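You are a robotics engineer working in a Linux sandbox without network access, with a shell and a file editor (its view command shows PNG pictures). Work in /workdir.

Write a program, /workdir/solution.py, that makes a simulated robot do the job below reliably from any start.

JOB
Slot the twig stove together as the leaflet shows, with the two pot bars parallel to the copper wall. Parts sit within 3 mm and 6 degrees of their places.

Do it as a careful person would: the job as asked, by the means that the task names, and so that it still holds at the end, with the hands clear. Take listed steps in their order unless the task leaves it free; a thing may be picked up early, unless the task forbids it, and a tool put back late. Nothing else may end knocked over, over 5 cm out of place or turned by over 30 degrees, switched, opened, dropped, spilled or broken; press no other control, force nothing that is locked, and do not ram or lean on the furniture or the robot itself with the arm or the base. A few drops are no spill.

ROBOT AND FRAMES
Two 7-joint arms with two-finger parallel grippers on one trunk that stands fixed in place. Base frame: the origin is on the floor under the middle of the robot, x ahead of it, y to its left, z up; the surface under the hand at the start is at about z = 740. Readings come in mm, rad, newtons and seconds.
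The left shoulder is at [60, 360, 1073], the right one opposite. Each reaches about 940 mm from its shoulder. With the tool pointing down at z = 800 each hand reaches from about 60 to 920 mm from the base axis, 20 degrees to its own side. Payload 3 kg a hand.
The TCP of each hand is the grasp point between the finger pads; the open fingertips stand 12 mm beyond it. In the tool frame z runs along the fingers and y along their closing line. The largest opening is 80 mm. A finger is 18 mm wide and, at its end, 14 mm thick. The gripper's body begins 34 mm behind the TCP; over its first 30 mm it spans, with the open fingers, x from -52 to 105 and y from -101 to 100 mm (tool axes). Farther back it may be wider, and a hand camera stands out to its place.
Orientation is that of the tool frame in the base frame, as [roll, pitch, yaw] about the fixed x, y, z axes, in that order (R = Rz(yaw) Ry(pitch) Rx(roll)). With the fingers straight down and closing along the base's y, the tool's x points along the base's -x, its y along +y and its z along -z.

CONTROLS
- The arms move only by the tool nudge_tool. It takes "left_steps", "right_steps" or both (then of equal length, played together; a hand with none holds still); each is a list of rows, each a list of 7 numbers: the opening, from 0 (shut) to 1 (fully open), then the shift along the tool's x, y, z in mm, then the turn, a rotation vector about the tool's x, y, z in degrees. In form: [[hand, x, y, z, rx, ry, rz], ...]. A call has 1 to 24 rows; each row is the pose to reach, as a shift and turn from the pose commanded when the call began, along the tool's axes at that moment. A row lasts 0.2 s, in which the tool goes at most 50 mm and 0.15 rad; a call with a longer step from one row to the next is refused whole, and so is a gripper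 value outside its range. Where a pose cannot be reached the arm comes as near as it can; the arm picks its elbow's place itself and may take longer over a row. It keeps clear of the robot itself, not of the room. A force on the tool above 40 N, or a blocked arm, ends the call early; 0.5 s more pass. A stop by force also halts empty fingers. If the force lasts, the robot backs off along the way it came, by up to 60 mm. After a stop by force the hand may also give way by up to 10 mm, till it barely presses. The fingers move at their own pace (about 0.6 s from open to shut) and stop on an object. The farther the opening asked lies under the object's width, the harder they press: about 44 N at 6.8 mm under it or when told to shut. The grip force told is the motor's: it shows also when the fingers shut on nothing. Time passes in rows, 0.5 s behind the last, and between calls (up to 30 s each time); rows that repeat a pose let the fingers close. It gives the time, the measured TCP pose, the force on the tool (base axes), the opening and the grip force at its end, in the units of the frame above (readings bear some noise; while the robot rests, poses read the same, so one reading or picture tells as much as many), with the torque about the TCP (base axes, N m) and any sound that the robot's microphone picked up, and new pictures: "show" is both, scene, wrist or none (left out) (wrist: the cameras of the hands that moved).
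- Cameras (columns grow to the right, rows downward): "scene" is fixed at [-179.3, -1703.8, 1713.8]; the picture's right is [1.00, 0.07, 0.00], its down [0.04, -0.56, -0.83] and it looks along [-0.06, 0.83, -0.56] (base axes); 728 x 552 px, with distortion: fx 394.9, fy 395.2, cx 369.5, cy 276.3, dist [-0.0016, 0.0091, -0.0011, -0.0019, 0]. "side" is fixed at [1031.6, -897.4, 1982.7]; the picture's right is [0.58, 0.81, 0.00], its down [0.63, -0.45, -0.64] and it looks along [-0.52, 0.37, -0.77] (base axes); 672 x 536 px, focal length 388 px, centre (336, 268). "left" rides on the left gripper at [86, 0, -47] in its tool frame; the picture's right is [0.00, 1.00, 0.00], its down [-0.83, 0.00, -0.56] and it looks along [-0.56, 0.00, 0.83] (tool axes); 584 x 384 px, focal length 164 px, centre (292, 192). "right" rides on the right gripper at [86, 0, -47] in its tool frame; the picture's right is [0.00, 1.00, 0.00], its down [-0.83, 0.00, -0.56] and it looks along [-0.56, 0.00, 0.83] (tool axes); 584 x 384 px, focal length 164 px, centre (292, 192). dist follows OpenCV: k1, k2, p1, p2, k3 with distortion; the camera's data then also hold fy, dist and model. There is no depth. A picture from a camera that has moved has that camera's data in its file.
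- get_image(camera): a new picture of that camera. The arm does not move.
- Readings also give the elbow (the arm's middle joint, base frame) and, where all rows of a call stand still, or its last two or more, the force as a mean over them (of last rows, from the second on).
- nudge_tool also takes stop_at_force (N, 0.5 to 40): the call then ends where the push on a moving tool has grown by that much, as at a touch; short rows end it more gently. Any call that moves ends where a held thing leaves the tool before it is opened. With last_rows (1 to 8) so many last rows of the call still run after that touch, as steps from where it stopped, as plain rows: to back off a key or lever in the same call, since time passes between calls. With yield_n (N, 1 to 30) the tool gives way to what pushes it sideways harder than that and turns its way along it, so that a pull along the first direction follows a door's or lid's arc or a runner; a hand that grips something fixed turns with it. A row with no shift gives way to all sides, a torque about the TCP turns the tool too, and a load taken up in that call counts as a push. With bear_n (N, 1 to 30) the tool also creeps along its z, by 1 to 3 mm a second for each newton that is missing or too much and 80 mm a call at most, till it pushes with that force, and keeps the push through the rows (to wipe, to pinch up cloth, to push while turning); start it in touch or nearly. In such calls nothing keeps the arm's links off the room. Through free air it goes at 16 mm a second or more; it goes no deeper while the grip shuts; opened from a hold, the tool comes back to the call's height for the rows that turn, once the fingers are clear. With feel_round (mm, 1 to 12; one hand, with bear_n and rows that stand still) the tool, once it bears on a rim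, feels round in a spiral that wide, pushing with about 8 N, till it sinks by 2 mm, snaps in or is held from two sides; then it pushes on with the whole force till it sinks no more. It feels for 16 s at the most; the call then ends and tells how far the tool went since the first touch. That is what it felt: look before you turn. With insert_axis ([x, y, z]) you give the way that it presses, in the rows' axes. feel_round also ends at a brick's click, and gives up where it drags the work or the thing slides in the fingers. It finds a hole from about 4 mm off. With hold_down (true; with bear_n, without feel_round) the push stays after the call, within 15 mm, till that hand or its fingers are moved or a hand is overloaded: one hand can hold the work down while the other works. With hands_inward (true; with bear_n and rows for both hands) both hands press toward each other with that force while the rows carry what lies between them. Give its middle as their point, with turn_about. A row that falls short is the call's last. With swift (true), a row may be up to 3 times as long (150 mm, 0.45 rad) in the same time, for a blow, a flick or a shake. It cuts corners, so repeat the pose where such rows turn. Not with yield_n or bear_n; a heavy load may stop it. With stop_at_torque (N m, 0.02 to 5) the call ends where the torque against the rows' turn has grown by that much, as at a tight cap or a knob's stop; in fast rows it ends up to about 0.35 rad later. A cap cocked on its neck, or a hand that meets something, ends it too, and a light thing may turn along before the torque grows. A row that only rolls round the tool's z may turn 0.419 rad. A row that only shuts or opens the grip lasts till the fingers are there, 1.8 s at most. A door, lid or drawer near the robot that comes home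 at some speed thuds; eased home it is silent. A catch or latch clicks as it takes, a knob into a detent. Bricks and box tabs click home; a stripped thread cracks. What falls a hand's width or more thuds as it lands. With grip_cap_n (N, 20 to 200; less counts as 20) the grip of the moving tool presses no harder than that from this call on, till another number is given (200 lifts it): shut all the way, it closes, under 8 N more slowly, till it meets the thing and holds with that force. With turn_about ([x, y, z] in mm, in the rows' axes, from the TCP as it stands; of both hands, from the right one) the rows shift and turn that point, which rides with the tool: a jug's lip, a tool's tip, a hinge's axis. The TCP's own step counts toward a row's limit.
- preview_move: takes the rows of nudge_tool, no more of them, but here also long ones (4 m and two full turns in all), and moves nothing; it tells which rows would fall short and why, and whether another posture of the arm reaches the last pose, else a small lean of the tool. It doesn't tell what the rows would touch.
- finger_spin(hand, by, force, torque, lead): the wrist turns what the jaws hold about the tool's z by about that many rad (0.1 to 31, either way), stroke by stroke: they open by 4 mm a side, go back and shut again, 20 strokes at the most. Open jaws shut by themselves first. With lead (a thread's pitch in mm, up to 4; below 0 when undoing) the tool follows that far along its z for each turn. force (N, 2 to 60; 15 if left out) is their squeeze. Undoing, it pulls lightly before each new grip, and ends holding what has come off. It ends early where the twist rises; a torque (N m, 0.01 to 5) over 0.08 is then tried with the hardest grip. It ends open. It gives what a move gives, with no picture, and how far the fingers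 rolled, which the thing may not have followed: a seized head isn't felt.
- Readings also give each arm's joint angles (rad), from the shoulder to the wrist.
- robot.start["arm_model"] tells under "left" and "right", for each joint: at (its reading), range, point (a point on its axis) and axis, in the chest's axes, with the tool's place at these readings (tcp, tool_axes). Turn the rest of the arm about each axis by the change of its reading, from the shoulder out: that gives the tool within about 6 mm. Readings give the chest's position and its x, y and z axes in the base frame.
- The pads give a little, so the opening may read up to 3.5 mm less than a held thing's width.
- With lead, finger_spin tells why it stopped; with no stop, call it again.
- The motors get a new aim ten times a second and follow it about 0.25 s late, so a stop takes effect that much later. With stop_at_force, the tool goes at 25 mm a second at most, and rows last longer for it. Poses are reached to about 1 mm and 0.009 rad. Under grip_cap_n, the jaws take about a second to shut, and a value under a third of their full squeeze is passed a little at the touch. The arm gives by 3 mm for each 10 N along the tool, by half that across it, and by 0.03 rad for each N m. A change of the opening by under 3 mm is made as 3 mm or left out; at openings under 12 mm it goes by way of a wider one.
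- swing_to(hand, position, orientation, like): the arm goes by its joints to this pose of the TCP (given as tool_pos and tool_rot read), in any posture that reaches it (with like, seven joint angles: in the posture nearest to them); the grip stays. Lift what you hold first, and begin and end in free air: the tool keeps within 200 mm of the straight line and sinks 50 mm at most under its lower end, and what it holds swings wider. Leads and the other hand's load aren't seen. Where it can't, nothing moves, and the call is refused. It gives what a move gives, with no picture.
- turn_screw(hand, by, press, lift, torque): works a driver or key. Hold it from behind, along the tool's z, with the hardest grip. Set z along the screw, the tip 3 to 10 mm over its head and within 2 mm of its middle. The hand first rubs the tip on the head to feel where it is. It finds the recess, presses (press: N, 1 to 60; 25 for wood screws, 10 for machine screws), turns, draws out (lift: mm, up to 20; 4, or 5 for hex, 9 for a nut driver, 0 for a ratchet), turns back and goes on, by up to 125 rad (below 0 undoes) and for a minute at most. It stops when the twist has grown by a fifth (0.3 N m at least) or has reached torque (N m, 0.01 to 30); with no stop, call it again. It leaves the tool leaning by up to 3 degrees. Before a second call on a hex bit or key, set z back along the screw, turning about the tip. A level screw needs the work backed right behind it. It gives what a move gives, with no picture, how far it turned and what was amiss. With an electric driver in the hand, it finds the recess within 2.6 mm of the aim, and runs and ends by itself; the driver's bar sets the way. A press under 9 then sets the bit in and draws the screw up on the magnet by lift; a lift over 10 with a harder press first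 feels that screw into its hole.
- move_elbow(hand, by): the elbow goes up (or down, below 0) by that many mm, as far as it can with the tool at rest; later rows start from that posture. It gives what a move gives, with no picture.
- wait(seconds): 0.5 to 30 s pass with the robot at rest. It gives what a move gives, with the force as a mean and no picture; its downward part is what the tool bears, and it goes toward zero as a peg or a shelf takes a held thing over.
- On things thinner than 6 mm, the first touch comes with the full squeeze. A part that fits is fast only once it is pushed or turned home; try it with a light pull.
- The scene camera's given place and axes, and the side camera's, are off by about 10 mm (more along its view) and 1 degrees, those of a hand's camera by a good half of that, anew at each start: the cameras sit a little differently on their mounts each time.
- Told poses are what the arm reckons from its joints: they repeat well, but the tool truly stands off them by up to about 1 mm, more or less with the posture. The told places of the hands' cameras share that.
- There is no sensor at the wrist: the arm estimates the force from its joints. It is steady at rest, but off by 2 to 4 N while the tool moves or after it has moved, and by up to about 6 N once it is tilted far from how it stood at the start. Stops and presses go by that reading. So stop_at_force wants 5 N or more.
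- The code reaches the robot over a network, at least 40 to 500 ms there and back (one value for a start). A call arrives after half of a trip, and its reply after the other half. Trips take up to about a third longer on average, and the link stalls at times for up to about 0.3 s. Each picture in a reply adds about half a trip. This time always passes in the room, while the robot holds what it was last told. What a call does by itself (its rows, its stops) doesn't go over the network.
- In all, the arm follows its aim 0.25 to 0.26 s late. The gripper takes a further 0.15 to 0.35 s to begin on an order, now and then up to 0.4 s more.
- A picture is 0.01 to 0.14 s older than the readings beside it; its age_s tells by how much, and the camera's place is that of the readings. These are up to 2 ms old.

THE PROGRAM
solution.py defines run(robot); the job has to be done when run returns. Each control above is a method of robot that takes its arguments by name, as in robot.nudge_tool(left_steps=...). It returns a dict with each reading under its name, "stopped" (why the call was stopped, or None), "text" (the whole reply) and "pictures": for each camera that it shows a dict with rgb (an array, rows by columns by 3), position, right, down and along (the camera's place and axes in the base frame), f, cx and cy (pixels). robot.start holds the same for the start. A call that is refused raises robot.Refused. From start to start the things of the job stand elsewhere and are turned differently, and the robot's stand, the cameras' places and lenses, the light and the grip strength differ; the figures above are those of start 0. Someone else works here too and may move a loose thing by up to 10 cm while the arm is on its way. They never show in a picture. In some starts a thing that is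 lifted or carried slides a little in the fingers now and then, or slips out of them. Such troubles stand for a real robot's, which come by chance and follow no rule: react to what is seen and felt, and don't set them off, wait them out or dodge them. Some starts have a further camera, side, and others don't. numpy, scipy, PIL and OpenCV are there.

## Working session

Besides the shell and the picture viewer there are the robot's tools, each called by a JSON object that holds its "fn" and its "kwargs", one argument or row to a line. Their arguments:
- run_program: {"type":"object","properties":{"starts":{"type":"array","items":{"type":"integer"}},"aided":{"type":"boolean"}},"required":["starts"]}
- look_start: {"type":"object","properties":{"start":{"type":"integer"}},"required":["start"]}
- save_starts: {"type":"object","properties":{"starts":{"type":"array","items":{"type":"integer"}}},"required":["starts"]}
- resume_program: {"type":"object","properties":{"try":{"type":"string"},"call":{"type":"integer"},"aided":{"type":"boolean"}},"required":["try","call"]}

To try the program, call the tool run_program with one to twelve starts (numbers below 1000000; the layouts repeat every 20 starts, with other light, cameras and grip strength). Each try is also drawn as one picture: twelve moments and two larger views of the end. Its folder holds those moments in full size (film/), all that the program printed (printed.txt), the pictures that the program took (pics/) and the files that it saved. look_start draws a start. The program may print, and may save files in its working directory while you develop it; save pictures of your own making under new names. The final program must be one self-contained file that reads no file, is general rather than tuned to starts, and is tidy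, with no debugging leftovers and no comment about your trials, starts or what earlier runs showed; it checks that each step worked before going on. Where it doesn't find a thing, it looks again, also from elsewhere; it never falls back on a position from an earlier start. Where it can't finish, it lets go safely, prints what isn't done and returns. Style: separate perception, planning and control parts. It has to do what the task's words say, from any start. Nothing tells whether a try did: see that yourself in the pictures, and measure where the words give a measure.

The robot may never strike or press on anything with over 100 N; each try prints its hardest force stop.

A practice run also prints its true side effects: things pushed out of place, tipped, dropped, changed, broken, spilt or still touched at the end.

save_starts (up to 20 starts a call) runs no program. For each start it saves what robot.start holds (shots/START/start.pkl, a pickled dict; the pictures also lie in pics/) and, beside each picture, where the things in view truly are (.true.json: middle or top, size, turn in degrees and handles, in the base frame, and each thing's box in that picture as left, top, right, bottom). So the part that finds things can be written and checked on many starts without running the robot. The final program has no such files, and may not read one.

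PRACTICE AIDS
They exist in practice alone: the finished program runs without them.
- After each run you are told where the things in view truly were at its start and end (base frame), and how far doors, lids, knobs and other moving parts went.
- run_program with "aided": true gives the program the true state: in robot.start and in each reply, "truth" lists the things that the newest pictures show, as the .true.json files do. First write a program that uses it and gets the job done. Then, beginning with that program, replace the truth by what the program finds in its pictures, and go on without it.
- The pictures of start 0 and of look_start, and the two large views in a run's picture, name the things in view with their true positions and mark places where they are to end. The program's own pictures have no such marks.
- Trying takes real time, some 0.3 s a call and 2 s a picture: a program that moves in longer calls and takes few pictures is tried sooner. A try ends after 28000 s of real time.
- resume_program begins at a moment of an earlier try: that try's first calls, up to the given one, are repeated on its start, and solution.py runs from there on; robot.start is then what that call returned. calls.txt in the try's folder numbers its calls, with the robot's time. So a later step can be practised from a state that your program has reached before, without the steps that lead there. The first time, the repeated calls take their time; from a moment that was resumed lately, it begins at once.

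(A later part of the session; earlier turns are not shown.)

{"fn": "run_program", "kwargs": {
  "starts": [2,5,8,15,17,19],
  "aided": true
}}

```text
start 2: the program ran to its end; ended at 391 s after 138 calls; force stops 0; side effects: none; picture: runs/006_start2/film.png
truly, at the start (base frame, mm): black fire basket middle [755.0, 63.0, 766.0], turned -171.0 degrees; grooved corner post middle [634.0, -205.0, 805.0], turned -90.0 degrees; grooved corner post middle [634.0, -265.0, 805.0], turned -90.0 degrees; grooved corner post middle [634.0, -325.0, 805.0], turned -90.0 degrees; grooved corner post middle [634.0, -385.0, 805.0], turned -90.0 degrees; vented stove wall middle [640.0, 210.0, 790.0], turned -90.0 degrees; vented stove wall middle [705.0, 210.0, 790.0], turned -90.0 degrees; vented stove wall middle [770.0, 210.0, 790.0], turned -90.0 degrees; copper feed wall middle [834.0, 210.0, 790.0], turned -90.0 degrees; black top frame middle [779.0, -245.0, 758.0], turned -90.0 degrees; pot bar middle [779.0, -355.0, 761.0], turned 0.0 degrees; pot bar middle [779.0, -410.0, 761.0], turned 0.0 degrees; square ash pan middle [754.0, -70.0, 765.0], turned -90.0 degrees
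truly, at the end (base frame, mm): black fire basket middle [755.0, -70.0, 778.0], turned 159.0 degrees; grooved corner post middle [808.0, -124.0, 817.0], turned -90.0 degrees; grooved corner post middle [808.0, -16.0, 817.0], turned -89.0 degrees; grooved corner post middle [700.0, -124.0, 817.0], turned -90.0 degrees; grooved corner post middle [700.0, -16.0, 817.0], turned -90.0 degrees; vented stove wall middle [809.0, -70.0, 822.0], turned -90.0 degrees; vented stove wall middle [754.0, -124.0, 822.0], turned 0.0 degrees; vented stove wall middle [754.0, -16.0, 822.0], turned 0.0 degrees; copper feed wall middle [700.0, -70.0, 822.0], turned -90.0 degrees; black top frame middle [754.0, -70.0, 872.0], turned -90.0 degrees; pot bar middle [779.0, -355.0, 761.0], turned 0.0 degrees; pot bar middle [779.0, -410.0, 761.0], turned 0.0 degrees; square ash pan middle [754.0, -70.0, 765.0], turned -90.0 degrees; twig stove board middle [729.0, -70.0, 751.0], turned -90.0 degrees; twig stove leaflet middle [1015.0, -79.0, 873.0], turned -86.0 degrees
e arm was blocked (forearm on something outside); the commanded pose is now the measured one [('the left forearm leant on something, up to 102 N', ''), ('hardest press of base, trunk or arm so far', '36 N'), ('stops so far', 1)]
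top frame right 16 lean [ 0. -0.  0.] t 344.4
   EXTRA {'hardest press of base, trunk or arm so far': '36 N', 'stops so far': 1}
   MOVED {'name': 'black top frame', 'centre': [720.0, -249.0, 758.0], 'size': [128.0, 128.0, 19.0], 'yaw': -92.0, 'tilt': 0, 'foot_top_z': [749.0, 768.0]} [ 779. -245.  749.]
   EXTRA {'hardest press of base, trunk or arm so far': '36 N', 'stops so far': 1}
   EXTRA {'hardest press of base, trunk or arm so far': '36 N', 'stops so far': 1}
   EXTRA {'hardest press of base, trunk or arm so far': '36 N', 'stops so far': 1}
   grip w 2.3 27.3 F [0.0, 0.4, 0.9] (array([-1.1,  0.2,  0.7]), [721.0, -249.0, 758.0], -92.0, 0)
   EXTRA {'hardest press of base, trunk or arm so far': '36 N', 'stops so far': 1}
   lift w 2.3 26.9 F [-0.4, 0.0, -4.2] (array([-1.1,  0.3,  0.2]), [721.0, -249.0, 904.0], -92.0, 0)
   EXTRA {'hardest press of base, trunk or arm so far': '36 N', 'stops so far': 1}
   hover w 2.3 27.1 F [-1.6, -0.4, -3.7] (array([-0.6,  0.2, -0.1]), [755.0, -70.0, 887.0], -90.0, 0)
   EXTRA {'hardest press of base, trunk or arm so far': '36 N', 'stops so far': 1}
   obs 260 -45 [0.3 0.1] [0.759, 0.585, -0.52, 1.705, 1.011, 0.874, -1.653]
   hove2 w 2.3 27.2 F [-1.0, 0.1, -4.1] (array([-0.5,  0.1,  0. ]), [755.0, -70.0, 887.0], -90.0, 0)
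   STOP 383.1 stopped in row 12 (left hand): the arm was blocked; the commanded pose is now the measured one [('the left forearm leant on something, up to 36 N', ''), ('hardest press of base, trunk or arm so far', '36 N'), ('stops so far', 2)]
   EXTRA {'the left forearm leant on something, up to 12 N': '', 'hardest press of base, trunk or arm so far': '36 N', 'stops so far': 2}
   EXTRA {'the left forearm leant on something, up to 11 N': '', 'hardest press of base, trunk or arm so far': '36 N', 'stops so far': 2}
   dz 0.2
   seat w 2.3 26.9 F [-2.2, -0.2, 1.8] (array([-0.4,  0.5,  0.9]), [754.0, -69.0, 872.0], -90.0, 0)
   EXTRA {'the left forearm leant on something, up to 12 N': '', 'hardest press of base, trunk or arm so far': '36 N', 'stops so far': 2}
   EXTRA {'the left forearm leant on something, up to 12 N': '', 'hardest press of base, trunk or arm so far': '36 N', 'stops so far': 2}
   end (array([ 0. ,  0. , -0.5]), -90.0, 0)
NO PLAN pot bar 64
NO PLAN pot bar 76

start 5: the program ran to its end; ended at 328 s after 135 calls; force stops 0; side effects: none; picture: runs/006_start5/film.png
truly, at the start (base frame, mm): black fire basket middle [468.0, 182.0, 764.0], turned 103.0 degrees; grooved corner post middle [534.0, -55.0, 805.0], turned -90.0 degrees; grooved corner post middle [534.0, -115.0, 805.0], turned -90.0 degrees; grooved corner post middle [534.0, -175.0, 805.0], turned -90.0 degrees; grooved corner post middle [534.0, -235.0, 805.0], turned -90.0 degrees; vented stove wall middle [540.0, 360.0, 790.0], turned -90.0 degrees; vented stove wall middle [605.0, 360.0, 790.0], turned -90.0 degrees; vented stove wall middle [670.0, 360.0, 790.0], turned -90.0 degrees; copper feed wall middle [734.0, 360.0, 790.0], turned -90.0 degrees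; black top frame middle [684.0, -73.0, 758.0], turned -179.0 degrees; pot bar middle [679.0, -205.0, 761.0], turned 0.0 degrees; pot bar middle [679.0, -260.0, 761.0], turned 0.0 degrees; twig stove board middle [629.0, 80.0, 751.0], turned -90.0 degrees; square ash pan middle [654.0, 80.0, 765.0], turned -90.0 degrees
truly, at the end (base frame, mm): black fire basket middle [654.0, 80.0, 778.0], turned 103.0 degrees; grooved corner post middle [708.0, 26.0, 817.0], turned -90.0 degrees; grooved corner post middle [708.0, 134.0, 817.0], turned -90.0 degrees; grooved corner post middle [600.0, 26.0, 817.0], turned -90.0 degrees; grooved corner post middle [600.0, 134.0, 817.0], turned -90.0 degrees; vented stove wall middle [709.0, 80.0, 822.0], turned -90.0 degrees; vented stove wall middle [655.0, 27.0, 822.0], turned 0.0 degrees; vented stove wall middle [654.0, 134.0, 822.0], turned 0.0 degrees; copper feed wall middle [600.0, 79.0, 822.0], turned -90.0 degrees; black top frame middle [654.0, 80.0, 872.0], turned 90.0 degrees; pot bar middle [679.0, -205.0, 761.0], turned 0.0 degrees; pot bar middle [679.0, -260.0, 761.0], turned 0.0 degrees; square ash pan middle [654.0, 80.0, 765.0], turned -90.0 degrees; twig stove board middle [629.0, 80.0, 751.0], turned -90.0 degrees; twig stove leaflet middle [921.0, 16.0, 873.0], turned -85.0 degrees
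.7] (array([ 0.1,  0.1, -0.4]), [654.0, 26.0, 908.0], 0.0, 1)
   STOP 232.8 stopped in row 10 (left hand): the force []
   dz -0.1
   seat w 2.0 19.8 F [-1.7, -0.8, 1.9] (array([-0.3,  0.9, -0.6]), [655.0, 27.0, 822.0], 0.0, 0)
   end (array([1. , 1. , 0.5]), 0.0, 0)
vented wall left 14 lean [ 0. -0.  0.] t 236.1
   grip w 2.0 19.9 F [-1.3, -1.1, -0.6] (array([-0. , -0.5,  0.1]), [669.0, 360.0, 790.0], -90.0, 0)
   lift w 2.0 20.5 F [0.1, 0.0, -0.9] (array([ 0.1,  0.2, -0. ]), [670.0, 360.0, 935.0], -90.0, 0)
   hover w 2.0 20.4 F [-1.5, -1.7, 0.7] (array([-0.2,  0.6,  0.6]), [654.0, 135.0, 907.0], 0.0, 0)
   obs 290 45 [1.1 0.1] [0.63, 0.379, -0.232, 1.953, 0.859, 0.738, -1.686]
   hove2 w 2.0 19.9 F [-0.7, -2.0, -1.9] (array([-0.5,  0.8,  0.4]), [654.0, 135.0, 907.0], 0.0, 0)
   STOP 263.6 stopped in row 10 (left hand): the force []
   dz 0.7
   seat w 2.0 20.1 F [-1.3, -1.9, 1.0] (array([-0.1,  0.7,  0.2]), [654.0, 134.0, 822.0], 0.0, 0)
   end (array([0. , 0. , 0.5]), 0.0, 0)
copper wall left 17 lean [ 0. -0.  0.] t 266.7
   grip w 2.0 20.2 F [-1.3, -2.0, -1.0] (array([ 0.1, -0.2, -0.2]), [734.0, 360.0, 790.0], -90.0, 0)
   lift w 2.0 20.4 F [-2.2, -0.6, -3.0] (array([0.3, 0. , 0.1]), [734.0, 360.0, 935.0], -90.0, 1)
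   hover w 2.0 20.0 F [-0.6, 0.1, 1.5] (array([ 0.2, -0.2,  0.4]), [600.0, 80.0, 908.0], -90.0, 0)
   obs 290 -30 [0.8 0.1] [0.047, 0.091, 0.824, 2.412, -1.04, 0.459, 1.6]
   hove2 w 2.0 20.7 F [-0.2, -0.9, -1.3] (array([ 0.2, -0.2,  0.3]), [600.0, 80.0, 909.0], -90.0, 0)
   STOP 292.5 stopped in row 11 (left hand): the force []
   dz 0.3
   seat w 2.0 20.3 F [-2.5, -1.9, 1.4] (array([-0. , -0.8, -0.2]), [600.0, 79.0, 822.0], -90.0, 0)
   end (array([ 0. , -1. ,  0.5]), -90.0, 0)
top frame right 19 lean [ 0. -0.  0.] t 287.1
   grip w 2.4 19.8 F [1.1, -0.3, -0.1] (array([-0.9, -0.1,  1. ]), [685.0, -73.0, 758.0], -179.0, 0)
   lift w 2.4 19.9 F [-0.7, -1.0, -2.4] (array([-0.8,  0.5,  0.3]), [683.0, -71.0, 904.0], -179.0, 0)
   hover w 2.4 19.6 F [-0.1, -0.1, -3.2] (array([-0.8, -0.4,  0.4]), [654.0, 79.0, 885.0], 90.0, 0)
   obs 260 -45 [0.9 0.3] [0.389, 0.131, -0.227, 2.302, 0.883, 0.635, -1.766]
   hove2 w 2.4 20.1 F [0.0, -0.2, -3.8] (array([-0.9,  0.1,  0.7]), [654.0, 79.0, 885.0], 90.0, 0)
   STOP 324.6 stopped in row 3 (right hand): the force []
   dz 0.5
   seat w 2.4 20.3 F [-0.6, 0.0, -2.6] (array([-0.8,  0. ,  0.1]), [654.0, 80.0, 873.0], 90.0, 0)
   end (array([ 0. ,  0. , -0.5]), 90.0, 0)
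NO PLAN pot bar 92
NO PLAN pot bar 104

start 8: the program ran to its end; ended at 336 s after 133 calls; force stops 0; side effects: none; picture: runs/006_start8/film.png
truly, at the start (base frame, mm): black fire basket middle [486.0, 201.0, 766.0], turned -33.0 degrees; grooved corner post middle [534.0, -55.0, 805.0], turned -90.0 degrees; grooved corner post middle [534.0, -115.0, 805.0], turned -90.0 degrees; grooved corner post middle [534.0, -175.0, 805.0], turned -90.0 degrees; grooved corner post middle [534.0, -235.0, 805.0], turned -90.0 degrees; vented stove wall middle [540.0, 360.0, 790.0], turned -90.0 degrees; vented stove wall middle [605.0, 360.0, 790.0], turned -90.0 degrees; vented stove wall middle [670.0, 360.0, 790.0], turned -90.0 degrees; copper feed wall middle [734.0, 360.0, 790.0], turned -90.0 degrees; black top frame middle [655.0, -98.0, 758.0], turned 48.0 degrees; pot bar middle [679.0, -205.0, 761.0], turned 0.0 degrees; pot bar middle [679.0, -260.0, 761.0], turned 0.0 degrees; square ash pan middle [654.0, 80.0, 765.0], turned -90.0 degrees; twig stove board middle [629.0, 80.0, 751.0], turned -90.0 degrees; twig stove leaflet middle [925.0, 94.0, 873.0], turned -98.0 degrees
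truly, at the end (base frame, mm): black fire basket middle [654.0, 79.0, 778.0], turned -33.0 degrees; grooved corner post middle [708.0, 26.0, 817.0], turned -90.0 degrees; grooved corner post middle [708.0, 134.0, 817.0], turned -90.0 degrees; grooved corner post middle [600.0, 26.0, 817.0], turned -91.0 degrees; grooved corner post middle [600.0, 134.0, 817.0], turned -90.0 degrees; vented stove wall middle [709.0, 80.0, 822.0], turned -90.0 degrees; vented stove wall middle [654.0, 25.0, 822.0], turned 0.0 degrees; vented stove wall middle [654.0, 134.0, 822.0], turned 0.0 degrees; copper feed wall middle [600.0, 80.0, 822.0], turned -90.0 degrees; black top frame middle [654.0, 79.0, 872.0], turned 90.0 degrees; pot bar middle [679.0, -205.0, 761.0], turned 0.0 degrees; pot bar middle [679.0, -260.0, 761.0], turned 0.0 degrees; square ash pan middle [654.0, 80.0, 765.0], turned -90.0 degrees; twig stove board middle [629.0, 80.0, 751.0], turned -90.0 degrees; twig stove leaflet middle [925.0, 94.0, 873.0], turned -98.0 degrees; teal pack towel middle [665.0, -662.0, 761.0], its own corners [[761.0, -581.0, 741.0], [736.0, -655.0, 741.0], [625.0, -764.0, 758.0], [682.0, -591.0, 747.0]], 22% lying open
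 pan, tilt': [0.086, 0.829]}
   end (array([0. , 0. , 0.5]), 0.0, 0)
copper wall left 17 lean [ 0. -0.  0.] t 279.0
   EXTRA {'head pan, tilt': [0.086, 0.829]}
   EXTRA {'head pan, tilt': [0.086, 0.829]}
   EXTRA {'head pan, tilt': [0.086, 0.829]}
   grip w 1.7 35.2 F [0.0, -0.2, 1.4] (array([ 0.8, -0.6,  0.2]), [734.0, 360.0, 790.0], -90.0, 0)
   EXTRA {'head pan, tilt': [0.086, 0.829]}
   lift w 1.7 34.2 F [0.7, -0.4, -0.3] (array([ 0.9, -0.4,  0.2]), [733.0, 361.0, 935.0], -90.0, 1)
   EXTRA {'head pan, tilt': [0.086, 0.829]}
   hover w 1.7 35.1 F [2.5, 0.6, 1.9] (array([ 0.6, -0.4,  0.3]), [601.0, 80.0, 908.0], -90.0, 0)
   EXTRA {'head pan, tilt': [0.086, 0.829]}
   obs 290 -30 [1.6 0.2] [0.11, 0.084, 0.759, 2.416, -1.038, 0.449, 1.6]
   hove2 w 1.7 35.4 F [2.2, -0.2, 0.9] (array([ 0.2, -0.5,  0.3]), [601.0, 80.0, 908.0], -90.0, 0)
   EXTRA {'head pan, tilt': [0.086, 0.829]}
   EXTRA {'head pan, tilt': [0.086, 0.829]}
   STOP 305.9 stopped in row 11 (left hand): the force [('head pan, tilt', [0.086, 0.829])]
   dz 0.4
   seat w 1.7 34.9 F [1.4, 0.3, 1.9] (array([ 1.4, -0.8, -0.1]), [600.0, 80.0, 822.0], -90.0, 0)
   EXTRA {'head pan, tilt': [0.086, 0.829]}
   EXTRA {'head pan, tilt': [0.086, 0.829]}
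   end (array([0. , 0. , 0.5]), -90.0, 0)
top frame left 15 lean [ 0. -0.  0.] t 309.2
   EXTRA {'head pan, tilt': [0.086, 0.829]}
   EXTRA {'head pan, tilt': [0.086, 0.829]}
   EXTRA {'head pan, tilt': [0.086, 0.829]}
   grip w 2.4 35.9 F [0.2, 0.3, 4.0] (array([ 0. , -0.8,  0.9]), [654.0, -99.0, 758.0], 48.0, 0)
   EXTRA {'head pan, tilt': [0.086, 0.829]}
   lift w 2.4 34.9 F [1.5, 1.9, -2.5] (array([-0. , -0.4,  0.6]), [656.0, -98.0, 903.0], 48.0, 1)
   EXTRA {'head pan, tilt': [0.086, 0.829]}
   hover w 2.4 34.9 F [1.1, 1.4, -1.8] (array([ 0.5, -0.1,  0.1]), [653.0, 80.0, 887.0], 90.0, 0)
   EXTRA {'head pan, tilt': [0.086, 0.829]}
   obs 320 45 [1.5 0.2] [0.637, 0.274, -0.353, 2.114, 0.906, 0.742, -1.794]
   hove2 w 2.4 35.1 F [1.2, 0.6, -1.6] (array([-0.3, -0.4,  0.1]), [654.0, 80.0, 887.0], 90.0, 0)
   EXTRA {'head pan, tilt': [0.086, 0.829]}
   EXTRA {'head pan, tilt': [0.086, 0.829]}
   STOP 332.8 stopped in row 3 (left hand): the force  [('head pan, tilt', [0.086, 0.829])]
   dz 0.5
   seat w 2.4 34.9 F [1.6, 0.6, -0.5] (array([ 0.6, -0.5,  0.1]), [654.0, 79.0, 873.0], 90.0, 0)
   EXTRA {'head pan, tilt': [0.086, 0.829]}
   EXTRA {'head pan, tilt': [0.086, 0.829]}
   end (array([ 0. , -1. , -0.5]), 90.0, 0)
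NO PLAN pot bar 92
NO PLAN pot bar 104

start 15: the program ran to its end; ended at 326 s after 126 calls; force stops 0; side effects: none; picture: runs/006_start15/film.png
truly, at the start (base frame, mm): black fire basket middle [423.0, 120.0, 765.0], turned -18.0 degrees; grooved corner post middle [484.0, -5.0, 805.0], turned -90.0 degrees; grooved corner post middle [484.0, -65.0, 805.0], turned -90.0 degrees; grooved corner post middle [484.0, -125.0, 805.0], turned -90.0 degrees; grooved corner post middle [484.0, -185.0, 805.0], turned -90.0 degrees; vented stove wall middle [490.0, 410.0, 790.0], turned -90.0 degrees; vented stove wall middle [555.0, 410.0, 790.0], turned -90.0 degrees; vented stove wall middle [620.0, 410.0, 790.0], turned -90.0 degrees; copper feed wall middle [684.0, 410.0, 790.0], turned -90.0 degrees; black top frame middle [592.0, -60.0, 758.0], turned -79.0 degrees; pot bar middle [629.0, -155.0, 761.0], turned 0.0 degrees; pot bar middle [629.0, -210.0, 761.0], turned 0.0 degrees; square ash pan middle [604.0, 130.0, 765.0], turned -90.0 degrees; twig stove board middle [579.0, 130.0, 751.0], turned -90.0 degrees
truly, at the end (base frame, mm): black fire basket middle [604.0, 130.0, 778.0], turned -17.0 degrees; grooved corner post middle [658.0, 184.0, 817.0], turned -90.0 degrees; grooved corner post middle [658.0, 76.0, 817.0], turned -90.0 degrees; grooved corner post middle [550.0, 76.0, 817.0], turned -90.0 degrees; grooved corner post middle [550.0, 184.0, 817.0], turned -90.0 degrees; vented stove wall middle [658.0, 130.0, 822.0], turned -90.0 degrees; vented stove wall middle [604.0, 77.0, 822.0], turned 0.0 degrees; vented stove wall middle [604.0, 184.0, 822.0], turned 0.0 degrees; copper feed wall middle [685.0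, 410.0, 790.0], turned -90.0 degrees; black top frame middle [604.0, 130.0, 872.0], turned -90.0 degrees; pot bar middle [629.0, -155.0, 761.0], turned 0.0 degrees; pot bar middle [629.0, -210.0, 761.0], turned 0.0 degrees; square ash pan middle [604.0, 130.0, 765.0], turned -90.0 degrees; twig stove board middle [579.0, 130.0, 751.0], turned -90.0 degrees; twig stove leaflet middle [880.0, 167.0, 873.0], turned -83.0 degrees; teal pack towel middle [615.0, -612.0, 761.0], its own corners [[711.0, -531.0, 741.0], [686.0, -605.0, 741.0], [575.0, -714.0, 758.0], [632.0, -541.0, 747.0]], 22% lying open
0, 77.0, 822.0], 0.0, 0)
   end (array([0. , 1. , 0.5]), 0.0, 0)
vented wall left 12 lean [ 0. -0.  0.] t 251.9
   grip w 1.8 28.1 F [-1.8, 0.2, 3.1] (array([ 0.3, -0.8, -0.1]), [619.0, 410.0, 790.0], -90.0, 0)
   lift w 1.8 27.7 F [-0.7, 0.9, -0.6] (array([0.3, 0.2, 0.4]), [619.0, 410.0, 935.0], -90.0, 0)
   hover w 1.8 28.1 F [-1.6, -0.2, 0.5] (array([-0. , -0.3, -0.3]), [605.0, 184.0, 907.0], 0.0, 0)
   obs 260 0 [1.8 0.5] [0.97, 0.222, -0.15, 2.342, 0.244, 0.063, -0.197]
   hove2 w 1.8 27.8 F [0.6, -0.1, 1.0] (array([-0. , -0.3, -0.2]), [605.0, 184.0, 907.0], 0.0, 0)
   STOP 280.5 stopped in row 10 (left hand): the force []
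   dz 0.3
   seat w 1.8 28.0 F [-2.3, 1.3, 2.2] (array([ 0.3,  0.2, -0.2]), [604.0, 184.0, 822.0], 0.0, 0)
   end (array([0. , 0. , 0.5]), 0.0, 0)
copper wall left 16 lean [ 0. -0.  0.] t 284.0
   grip w 1.8 28.3 F [0.0, -0.2, 1.7] (array([ 0.4,  0.2, -1. ]), [684.0, 410.0, 790.0], -90.0, 0)
   STOP 294.0 stopped in row 4 (left hand): the held thing left the tool; the commanded pose is now the measured one []
   lift w 0.0 21.5 F [-0.4, 0.2, 1.6] (array([ 0.9,  1.2, 75.8]), [685.0, 410.0, 790.0], -90.0, 2)
   hover w 0.0 21.5 F [-0.4, 0.2, 1.6] (array([ 0.9,  1.2, 75.8]), [685.0, 410.0, 790.0], -90.0, 2)
   LOST .9, 1372.0]
left joints allow a turn about the tool's z of: [2.618, -4.363]
chest position: [-0.2, -0.1, 1073.1]
chest axes: [[1.0, -0.0001, 0.0003], [0.0001, 1.0, 0.0001], [-0.0003, -0.0001, 1.0]]
stopped in row 4 (left hand): the held thing left the tool; the commanded pose is now the measured one [683.7 409.6 897.3]
    {'name': 'copper feed wall', 'centre': [685.0, 410.0, 790.0], 'size': [99.0, 2.0, 81.0], 'yaw': -90.0, 'tilt': 2, 'foot_top_z': [749.0, 830.0]}
top frame left 13 lean [ 0. -0.  0.] t 296.8
   grip w 2.4 27.9 F [-0.5, -1.3, 5.1] (array([-0.5,  0.6,  1. ]), [592.0, -59.0, 758.0], -79.0, 0)
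   lift w 2.4 28.1 F [-0.6, -0.8, -2.5] (array([-0.5,  0.3,  1.2]), [592.0, -60.0, 903.0], -79.0, 0)
   hover w 2.4 27.6 F [-1.3, 0.8, -1.3] (array([0.1, 0.4, 0.4]), [605.0, 131.0, 886.0], -90.0, 0)
   obs 290 0 [1.2 0.2] [0.953, 0.066, -0.194, 2.571, 0.134, -0.014, -0.105]
   hove2 w 2.4 28.1 F [-1.0, 1.0, -1.8] (array([-0.7, -0.2,  0.6]), [606.0, 130.0, 886.0], -90.0, 0)
   STOP 322.5 stopped in row 3 (left hand): the force  []
   dz 0.6
   seat w 2.4 27.8 F [-0.1, -0.5, -0.4] (array([-0.5,  0.1,  1.2]), [604.0, 130.0, 872.0], -90.0, 0)
   end (array([ 0. ,  0. , -0.5]), -90.0, 0)
NO PLAN pot bar 140
NO PLAN pot bar 150

start 17: the program ran to its end; ended at 365 s after 135 calls; force stops 1, the hardest at 40 N; side effects: none; picture: runs/006_start17/film.png
truly, at the start (base frame, mm): black fire basket middle [574.0, 118.0, 765.0], turned -90.0 degrees; grooved corner post middle [634.0, -55.0, 805.0], turned -90.0 degrees; grooved corner post middle [634.0, -115.0, 805.0], turned -90.0 degrees; grooved corner post middle [634.0, -175.0, 805.0], turned -90.0 degrees; grooved corner post middle [634.0, -235.0, 805.0], turned -90.0 degrees; vented stove wall middle [640.0, 360.0, 790.0], turned -90.0 degrees; vented stove wall middle [705.0, 360.0, 790.0], turned -90.0 degrees; vented stove wall middle [770.0, 360.0, 790.0], turned -90.0 degrees; copper feed wall middle [834.0, 360.0, 790.0], turned -90.0 degrees; black top frame middle [770.0, -96.0, 758.0], turned -64.0 degrees; pot bar middle [779.0, -205.0, 761.0], turned 0.0 degrees; pot bar middle [779.0, -260.0, 761.0], turned 0.0 degrees
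truly, at the end (base frame, mm): black fire basket middle [754.0, 79.0, 778.0], turned -90.0 degrees; grooved corner post middle [808.0, 26.0, 817.0], turned -90.0 degrees; grooved corner post middle [808.0, 134.0, 817.0], turned -90.0 degrees; grooved corner post middle [700.0, 26.0, 817.0], turned -90.0 degrees; grooved corner post middle [700.0, 134.0, 817.0], turned -90.0 degrees; vented stove wall middle [808.0, 79.0, 822.0], turned -90.0 degrees; vented stove wall middle [754.0, 26.0, 822.0], turned 0.0 degrees; vented stove wall middle [754.0, 133.0, 822.0], turned 0.0 degrees; copper feed wall middle [701.0, 80.0, 822.0], turned -90.0 degrees; black top frame middle [755.0, 80.0, 872.0], turned -90.0 degrees; pot bar middle [779.0, -205.0, 761.0], turned 0.0 degrees; pot bar middle [779.0, -260.0, 761.0], turned 0.0 degrees; square ash pan middle [754.0, 80.0, 765.0], turned -90.0 degrees; twig stove board middle [729.0, 80.0, 751.0], turned -90.0 degrees; twig stove leaflet middle [1019.0, 101.0, 873.0], turned -93.0 degrees
808, 0.812, -1.566]
   hove2 w 1.8 35.7 F [-0.1, 0.4, -3.3] (array([-0.7,  0.4,  0.6]), [755.0, 135.0, 907.0], 0.0, 0)
   STOP 294.4 stopped in row 11 (left hand): the force []
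   dz -0.1
   seat w 1.8 36.1 F [1.8, 2.0, -0.4] (array([-0.5, -0.3, -0.6]), [754.0, 133.0, 822.0], 0.0, 0)
   end (array([ 0. , -1. ,  0.5]), 0.0, 0)
copper wall left 33 lean [ 0. -0.  0.] t 298.2
   grip w 1.8 36.5 F [0.3, 2.1, -0.3] (array([ 0.4,  0.1, -0.3]), [834.0, 360.0, 790.0], -90.0, 0)
   lift w 1.8 35.9 F [-1.3, 1.8, -2.6] (array([0.3, 0.4, 0.1]), [834.0, 360.0, 935.0], -90.0, 1)
   hover w 1.8 36.4 F [1.2, 2.1, -2.4] (array([-0.1,  0.1, -0. ]), [700.0, 80.0, 907.0], -90.0, 1)
   obs 290 -30 [0.7 0.2] [0.508, 0.262, 0.269, 2.161, -0.942, 0.482, 1.477]
   hove2 w 1.8 35.4 F [1.1, 0.7, -2.6] (array([0. , 0.1, 0.3]), [700.0, 80.0, 907.0], -90.0, 1)
   STOP 326.7 stopped in row 10 (left hand): the force []
   dz 0.6
   seat w 1.8 36.0 F [0.2, 2.1, -0.2] (array([0.6, 0.4, 0.1]), [701.0, 80.0, 822.0], -90.0, 1)
   end (array([1. , 0. , 0.5]), -90.0, 0)
top frame right 37 lean [  8.8 -18.    0. ] t 320.9
   STOP 342.6 stopped in row 5 (right hand): the force on the tool passed its limit at 40 N (the readings are from after the stop); the commanded pose is now the measured one [('stops so far', '1, the hardest at 40 N')]
   EXTRA {'stops so far': '1, the hardest at 40 N'}
   grip w 2.2 35.8 F [0.2, -1.1, 2.5] (array([0.3, 0.2, 1.5]), [770.0, -96.0, 758.0], -64.0, 0)
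   EXTRA {'stops so far': '1, the hardest at 40 N'}
   lift w 2.2 35.8 F [-0.7, 0.0, -2.8] (array([0.2, 0.5, 1.5]), [771.0, -96.0, 903.0], -64.0, 0)
   EXTRA {'stops so far': '1, the hardest at 40 N'}
   hover w 2.2 36.2 F [-0.1, -1.2, -2.4] (array([-0.1,  0.1,  1.4]), [754.0, 81.0, 885.0], -90.0, 1)
   EXTRA {'stops so far': '1, the hardest at 40 N'}
   obs 260 -45 [1.3 0.3] [0.232, 0.344, -0.093, 2.002, 0.817, 0.672, -1.648]
   hove2 w 2.2 35.9 F [-0.5, -1.0, -1.6] (array([ 0.3, -0.5,  1.3]), [754.0, 80.0, 885.0], -90.0, 1)
   EXTRA {'stops so far': '1, the hardest at 40 N'}
   EXTRA {'stops so far': '1, the hardest at 40 N'}
   STOP 360.8 stopped in row 3 (right hand): the force [('stops so far', '1, the hardest at 40 N')]
   dz 0.7
   seat w 2.2 35.9 F [-0.3, -0.1, -1.2] (array([-0.4, -0.3,  0.5]), [755.0, 80.0, 873.0], -90.0, 0)
   EXTRA {'stops so far': '1, the hardest at 40 N'}
   EXTRA {'stops so far': '1, the hardest at 40 N'}
   end (array([ 1. ,  0. , -0.5]), -90.0, 0)
NO PLAN pot bar 14
NO PLAN pot bar 36

start 19: the program ran to its end; ended at 334 s after 133 calls; force stops 0; side effects: none; picture: runs/006_start19/film.png
truly, at the start (base frame, mm): black fire basket middle [503.0, -26.0, 766.0], turned 39.0 degrees; grooved corner post middle [534.0, -205.0, 805.0], turned -90.0 degrees; grooved corner post middle [534.0, -265.0, 805.0], turned -90.0 degrees; grooved corner post middle [534.0, -325.0, 805.0], turned -90.0 degrees; grooved corner post middle [534.0, -385.0, 805.0], turned -90.0 degrees; vented stove wall middle [540.0, 210.0, 790.0], turned -90.0 degrees; vented stove wall middle [605.0, 210.0, 790.0], turned -90.0 degrees; vented stove wall middle [670.0, 210.0, 790.0], turned -90.0 degrees; copper feed wall middle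 [734.0, 210.0, 790.0], turned -90.0 degrees; black top frame middle [678.0, -236.0, 758.0], turned -105.0 degrees; pot bar middle [679.0, -355.0, 761.0], turned 0.0 degrees; pot bar middle [679.0, -410.0, 761.0], turned 0.0 degrees; square ash pan middle [654.0, -70.0, 765.0], turned -90.0 degrees; twig stove board middle [629.0, -70.0, 751.0], turned -90.0 degrees
truly, at the end (base frame, mm): black fire basket middle [654.0, -70.0, 778.0], turned 39.0 degrees; grooved corner post middle [708.0, -124.0, 817.0], turned -90.0 degrees; grooved corner post middle [708.0, -16.0, 817.0], turned -90.0 degrees; grooved corner post middle [600.0, -124.0, 817.0], turned -90.0 degrees; grooved corner post middle [600.0, -16.0, 817.0], turned -91.0 degrees; vented stove wall middle [709.0, -70.0, 822.0], turned -90.0 degrees; vented stove wall middle [654.0, -124.0, 822.0], turned 0.0 degrees; vented stove wall middle [654.0, -16.0, 822.0], turned 0.0 degrees; copper feed wall middle [600.0, -70.0, 822.0], turned -90.0 degrees; black top frame middle [654.0, -69.0, 872.0], turned -90.0 degrees; pot bar middle [679.0, -355.0, 761.0], turned 0.0 degrees; pot bar middle [679.0, -410.0, 761.0], turned 0.0 degrees; square ash pan middle [654.0, -70.0, 765.0], turned -90.0 degrees; twig stove board middle [629.0, -70.0, 751.0], turned -90.0 degrees; twig stove leaflet middle [922.0, -12.0, 873.0], turned -98.0 degrees
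ay([-0. , -0. , -0.4]), [656.0, -124.0, 908.0], 0.0, 0)
   STOP 240.1 stopped in row 10 (left hand): the force []
   dz -0.2
   seat w 1.8 43.7 F [-0.3, -0.4, 1.5] (array([-0.2,  0.5, -0.7]), [654.0, -124.0, 822.0], 0.0, 0)
   end (array([0. , 0. , 0.5]), 0.0, 0)
vented wall left 15 lean [ 0. -0.  0.] t 243.6
   grip w 1.8 44.8 F [-0.6, 0.4, 0.8] (array([-0.3, -0.2, -0.3]), [669.0, 210.0, 790.0], -90.0, 0)
   lift w 1.8 43.8 F [-0.3, -0.3, -1.2] (array([-0. ,  0.3, -0.2]), [670.0, 210.0, 935.0], -90.0, 0)
   hover w 1.8 44.3 F [-0.5, -0.1, -0.7] (array([-0.5,  0.2, -0.2]), [656.0, -16.0, 909.0], 0.0, 1)
   obs 260 15 [1.  0.3] [0.101, 0.049, 0.428, 2.506, 0.922, 0.141, -1.147]
   hove2 w 1.8 43.5 F [-0.2, -0.4, 0.2] (array([-0.5,  0. , -0.1]), [656.0, -16.0, 909.0], 0.0, 1)
   STOP 270.1 stopped in row 11 (left hand): the force []
   dz 0.4
   seat w 1.8 44.1 F [0.3, 0.3, 1.1] (array([-0.4,  0. , -0.1]), [654.0, -16.0, 822.0], 0.0, 1)
   end (array([0. , 0. , 0.5]), 0.0, 0)
copper wall left 18 lean [ 0. -0.  0.] t 273.6
   grip w 1.7 44.1 F [-1.1, -1.0, 1.9] (array([ 0.2, -0. , -0.1]), [734.0, 210.0, 790.0], -90.0, 0)
   lift w 1.7 43.9 F [0.4, -0.7, 0.4] (array([0.4, 0.4, 0.3]), [734.0, 211.0, 935.0], -90.0, 0)
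   hover w 1.7 44.4 F [0.9, -0.6, 0.5] (array([-0.1,  0. ,  0. ]), [601.0, -71.0, 907.0], -90.0, 0)
   obs 290 -30 [1.  0.3] [-0.478, -0.543, 1.414, 2.735, 0.459, 0.225, 0.583]
   hove2 w 1.7 44.0 F [1.5, -0.4, -0.9] (array([0.5, 0.2, 0. ]), [601.0, -70.0, 907.0], -90.0, 0)
   STOP 299.8 stopped in row 10 (left hand): the force []
   dz 0.0
   seat w 1.7 43.9 F [2.0, 1.1, 0.2] (array([ 0.5, -0.1, -0.5]), [600.0, -70.0, 822.0], -90.0, 0)
   end (array([0. , 0. , 0.5]), -90.0, 0)
top frame right 15 lean [ 0. -0.  0.] t 294.2
   grip w 2.3 43.3 F [0.1, -0.1, -0.2] (array([-0.1,  0. , -0.3]), [678.0, -236.0, 759.0], -105.0, 0)
   lift w 2.3 43.8 F [-1.6, -0.2, -2.1] (array([-0.2,  0.3, -0.2]), [678.0, -236.0, 904.0], -105.0, 1)
   hover w 2.3 44.2 F [-0.5, -1.3, -3.1] (array([-0.1,  0. , -0.2]), [656.0, -70.0, 887.0], -90.0, 0)
   obs 260 -45 [0.7 0.3] [0.677, 0.325, -0.319, 2.04, 0.915, 0.716, -1.714]
   hove2 w 2.3 44.1 F [-0.1, -0.6, -3.6] (array([ 0. , -0.1, -0.1]), [656.0, -70.0, 887.0], -90.0, 0)
   STOP 331.1 stopped in row 3 (right hand): the force []
   dz -0.1
   seat w 2.3 44.3 F [0.9, -1.0, -3.6] (array([-0.1,  0.4, -0.4]), [654.0, -69.0, 873.0], -90.0, 0)
   end (array([ 0. ,  1. , -0.5]), -90.0, 0)
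NO PLAN pot bar 108
NO PLAN pot bar 108
```

```bash
cd /workdir; ls runs; grep -h -E -A1 "LOST|MOVED|NO PLAN|EXTRA|Traceback|PAN" runs/006*/printed.txt | sed 's/array//g' | cut -c1-300 | head -60
```

```text
002_start6
003_start6
004_start1
005_start6
006_start15
006_start17
006_start19
006_start2
006_start5
006_start8
   LOST .9, 1372.0]
left joints allow a turn about the tool's z of: [2.618, -4.363]
--
NO PLAN pot bar 140
NO PLAN pot bar 150
--
   EXTRA {'stops so far': '1, the hardest at 40 N'}
   grip w 2.2 35.8 F [0.2, -1.1, 2.5] (([0.3, 0.2, 1.5]), [770.0, -96.0, 758.0], -64.0, 0)
   EXTRA {'stops so far': '1, the hardest at 40 N'}
   lift w 2.2 35.8 F [-0.7, 0.0, -2.8] (([0.2, 0.5, 1.5]), [771.0, -96.0, 903.0], -64.0, 0)
   EXTRA {'stops so far': '1, the hardest at 40 N'}
   hover w 2.2 36.2 F [-0.1, -1.2, -2.4] (([-0.1,  0.1,  1.4]), [754.0, 81.0, 885.0], -90.0, 1)
   EXTRA {'stops so far': '1, the hardest at 40 N'}
   obs 260 -45 [1.3 0.3] [0.232, 0.344, -0.093, 2.002, 0.817, 0.672, -1.648]
--
   EXTRA {'stops so far': '1, the hardest at 40 N'}
   EXTRA {'stops so far': '1, the hardest at 40 N'}
   STOP 360.8 stopped in row 3 (right hand): the force [('stops so far', '1, the hardest at 40 N')]
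--
   EXTRA {'stops so far': '1, the hardest at 40 N'}
   EXTRA {'stops so far': '1, the hardest at 40 N'}
   end (([ 1. ,  0. , -0.5]), -90.0, 0)
NO PLAN pot bar 14
NO PLAN pot bar 36
--
NO PLAN pot bar 108
NO PLAN pot bar 108
--
   EXTRA {'hardest press of base, trunk or arm so far': '36 N', 'stops so far': 1}
   MOVED {'name': 'black top frame', 'centre': [720.0, -249.0, 758.0], 'size': [128.0, 128.0, 19.0], 'yaw': -92.0, 'tilt': 0, 'foot_top_z': [749.0, 768.0]} [ 779. -245.  749.]
   EXTRA {'hardest press of base, trunk or arm so far': '36 N', 'stops so far': 1}
   EXTRA {'hardest press of base, trunk or arm so far': '36 N', 'stops so far': 1}
   EXTRA {'hardest press of base, trunk or arm so far': '36 N', 'stops so far': 1}
   grip w 2.3 27.3 F [0.0, 0.4, 0.9] (([-1.1,  0.2,  0.7]), [721.0, -249.0, 758.0], -92.0, 0)
   EXTRA {'hardest press of base, trunk or arm so far': '36 N', 'stops so far': 1}
   lift w 2.3 26.9 F [-0.4, 0.0, -4.2] (([-1.1,  0.3,  0.2]), [721.0, -249.0, 904.0], -92.0, 0)
   EXTRA {'hardest press of base, trunk or arm so far': '36 N', 'stops so far': 1}
   hover w 2.3 27.1 F [-1.6, -0.4, -3.7] (([-0.6,  0.2, -0.1]), [755.0, -70.0, 887.0], -90.0, 0)
   EXTRA {'hardest press of base, trunk or arm so far': '36 N', 'stops so far': 1}
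   obs 260 -45 [0.3 0.1] [0.759, 0.585, -0.52, 1.705, 1.011, 0.874, -1.653]
--
   EXTRA {'the left forearm leant on something, up to 12 N': '', 'hardest press of base, trunk or arm so far': '36 N', 'stops so far': 2}
   EXTRA {'the left forearm leant on something, up to 11 N': '', 'hardest press of base, trunk or arm so far': '36 N', 'stops so far': 2}
   dz 0.2
--
   EXTRA {'the left forearm leant on something, up to 12 N': '', 'hardest press of base, trunk or arm so far': '36 N', 'stops so far': 2}
   EXTRA {'the left forearm leant on something, up to 12 N': '', 'hardest press of base, trunk or arm so far': '36 N', 'stops so far': 2}
   end (([ 0. ,  0. , -0.5]), -90.0, 0)
NO PLAN pot bar 64
NO PLAN pot bar 76
--
NO PLAN pot bar 92
NO PLAN pot bar 104
--
   EXTRA {'head pan, tilt': [0.086, 0.829]}
   EXTRA {'head pan, tilt': [0.086, 0.829]}
   EXTRA {'head pan, tilt': [0.086, 0.829]}
   EXTRA {'head pan, tilt': [0.086, 0.829]}
   EXTRA {'head pan, tilt': [0.086, 0.829]}
   EXTRA {'head pan, tilt': [0.086, 0.829]}
```

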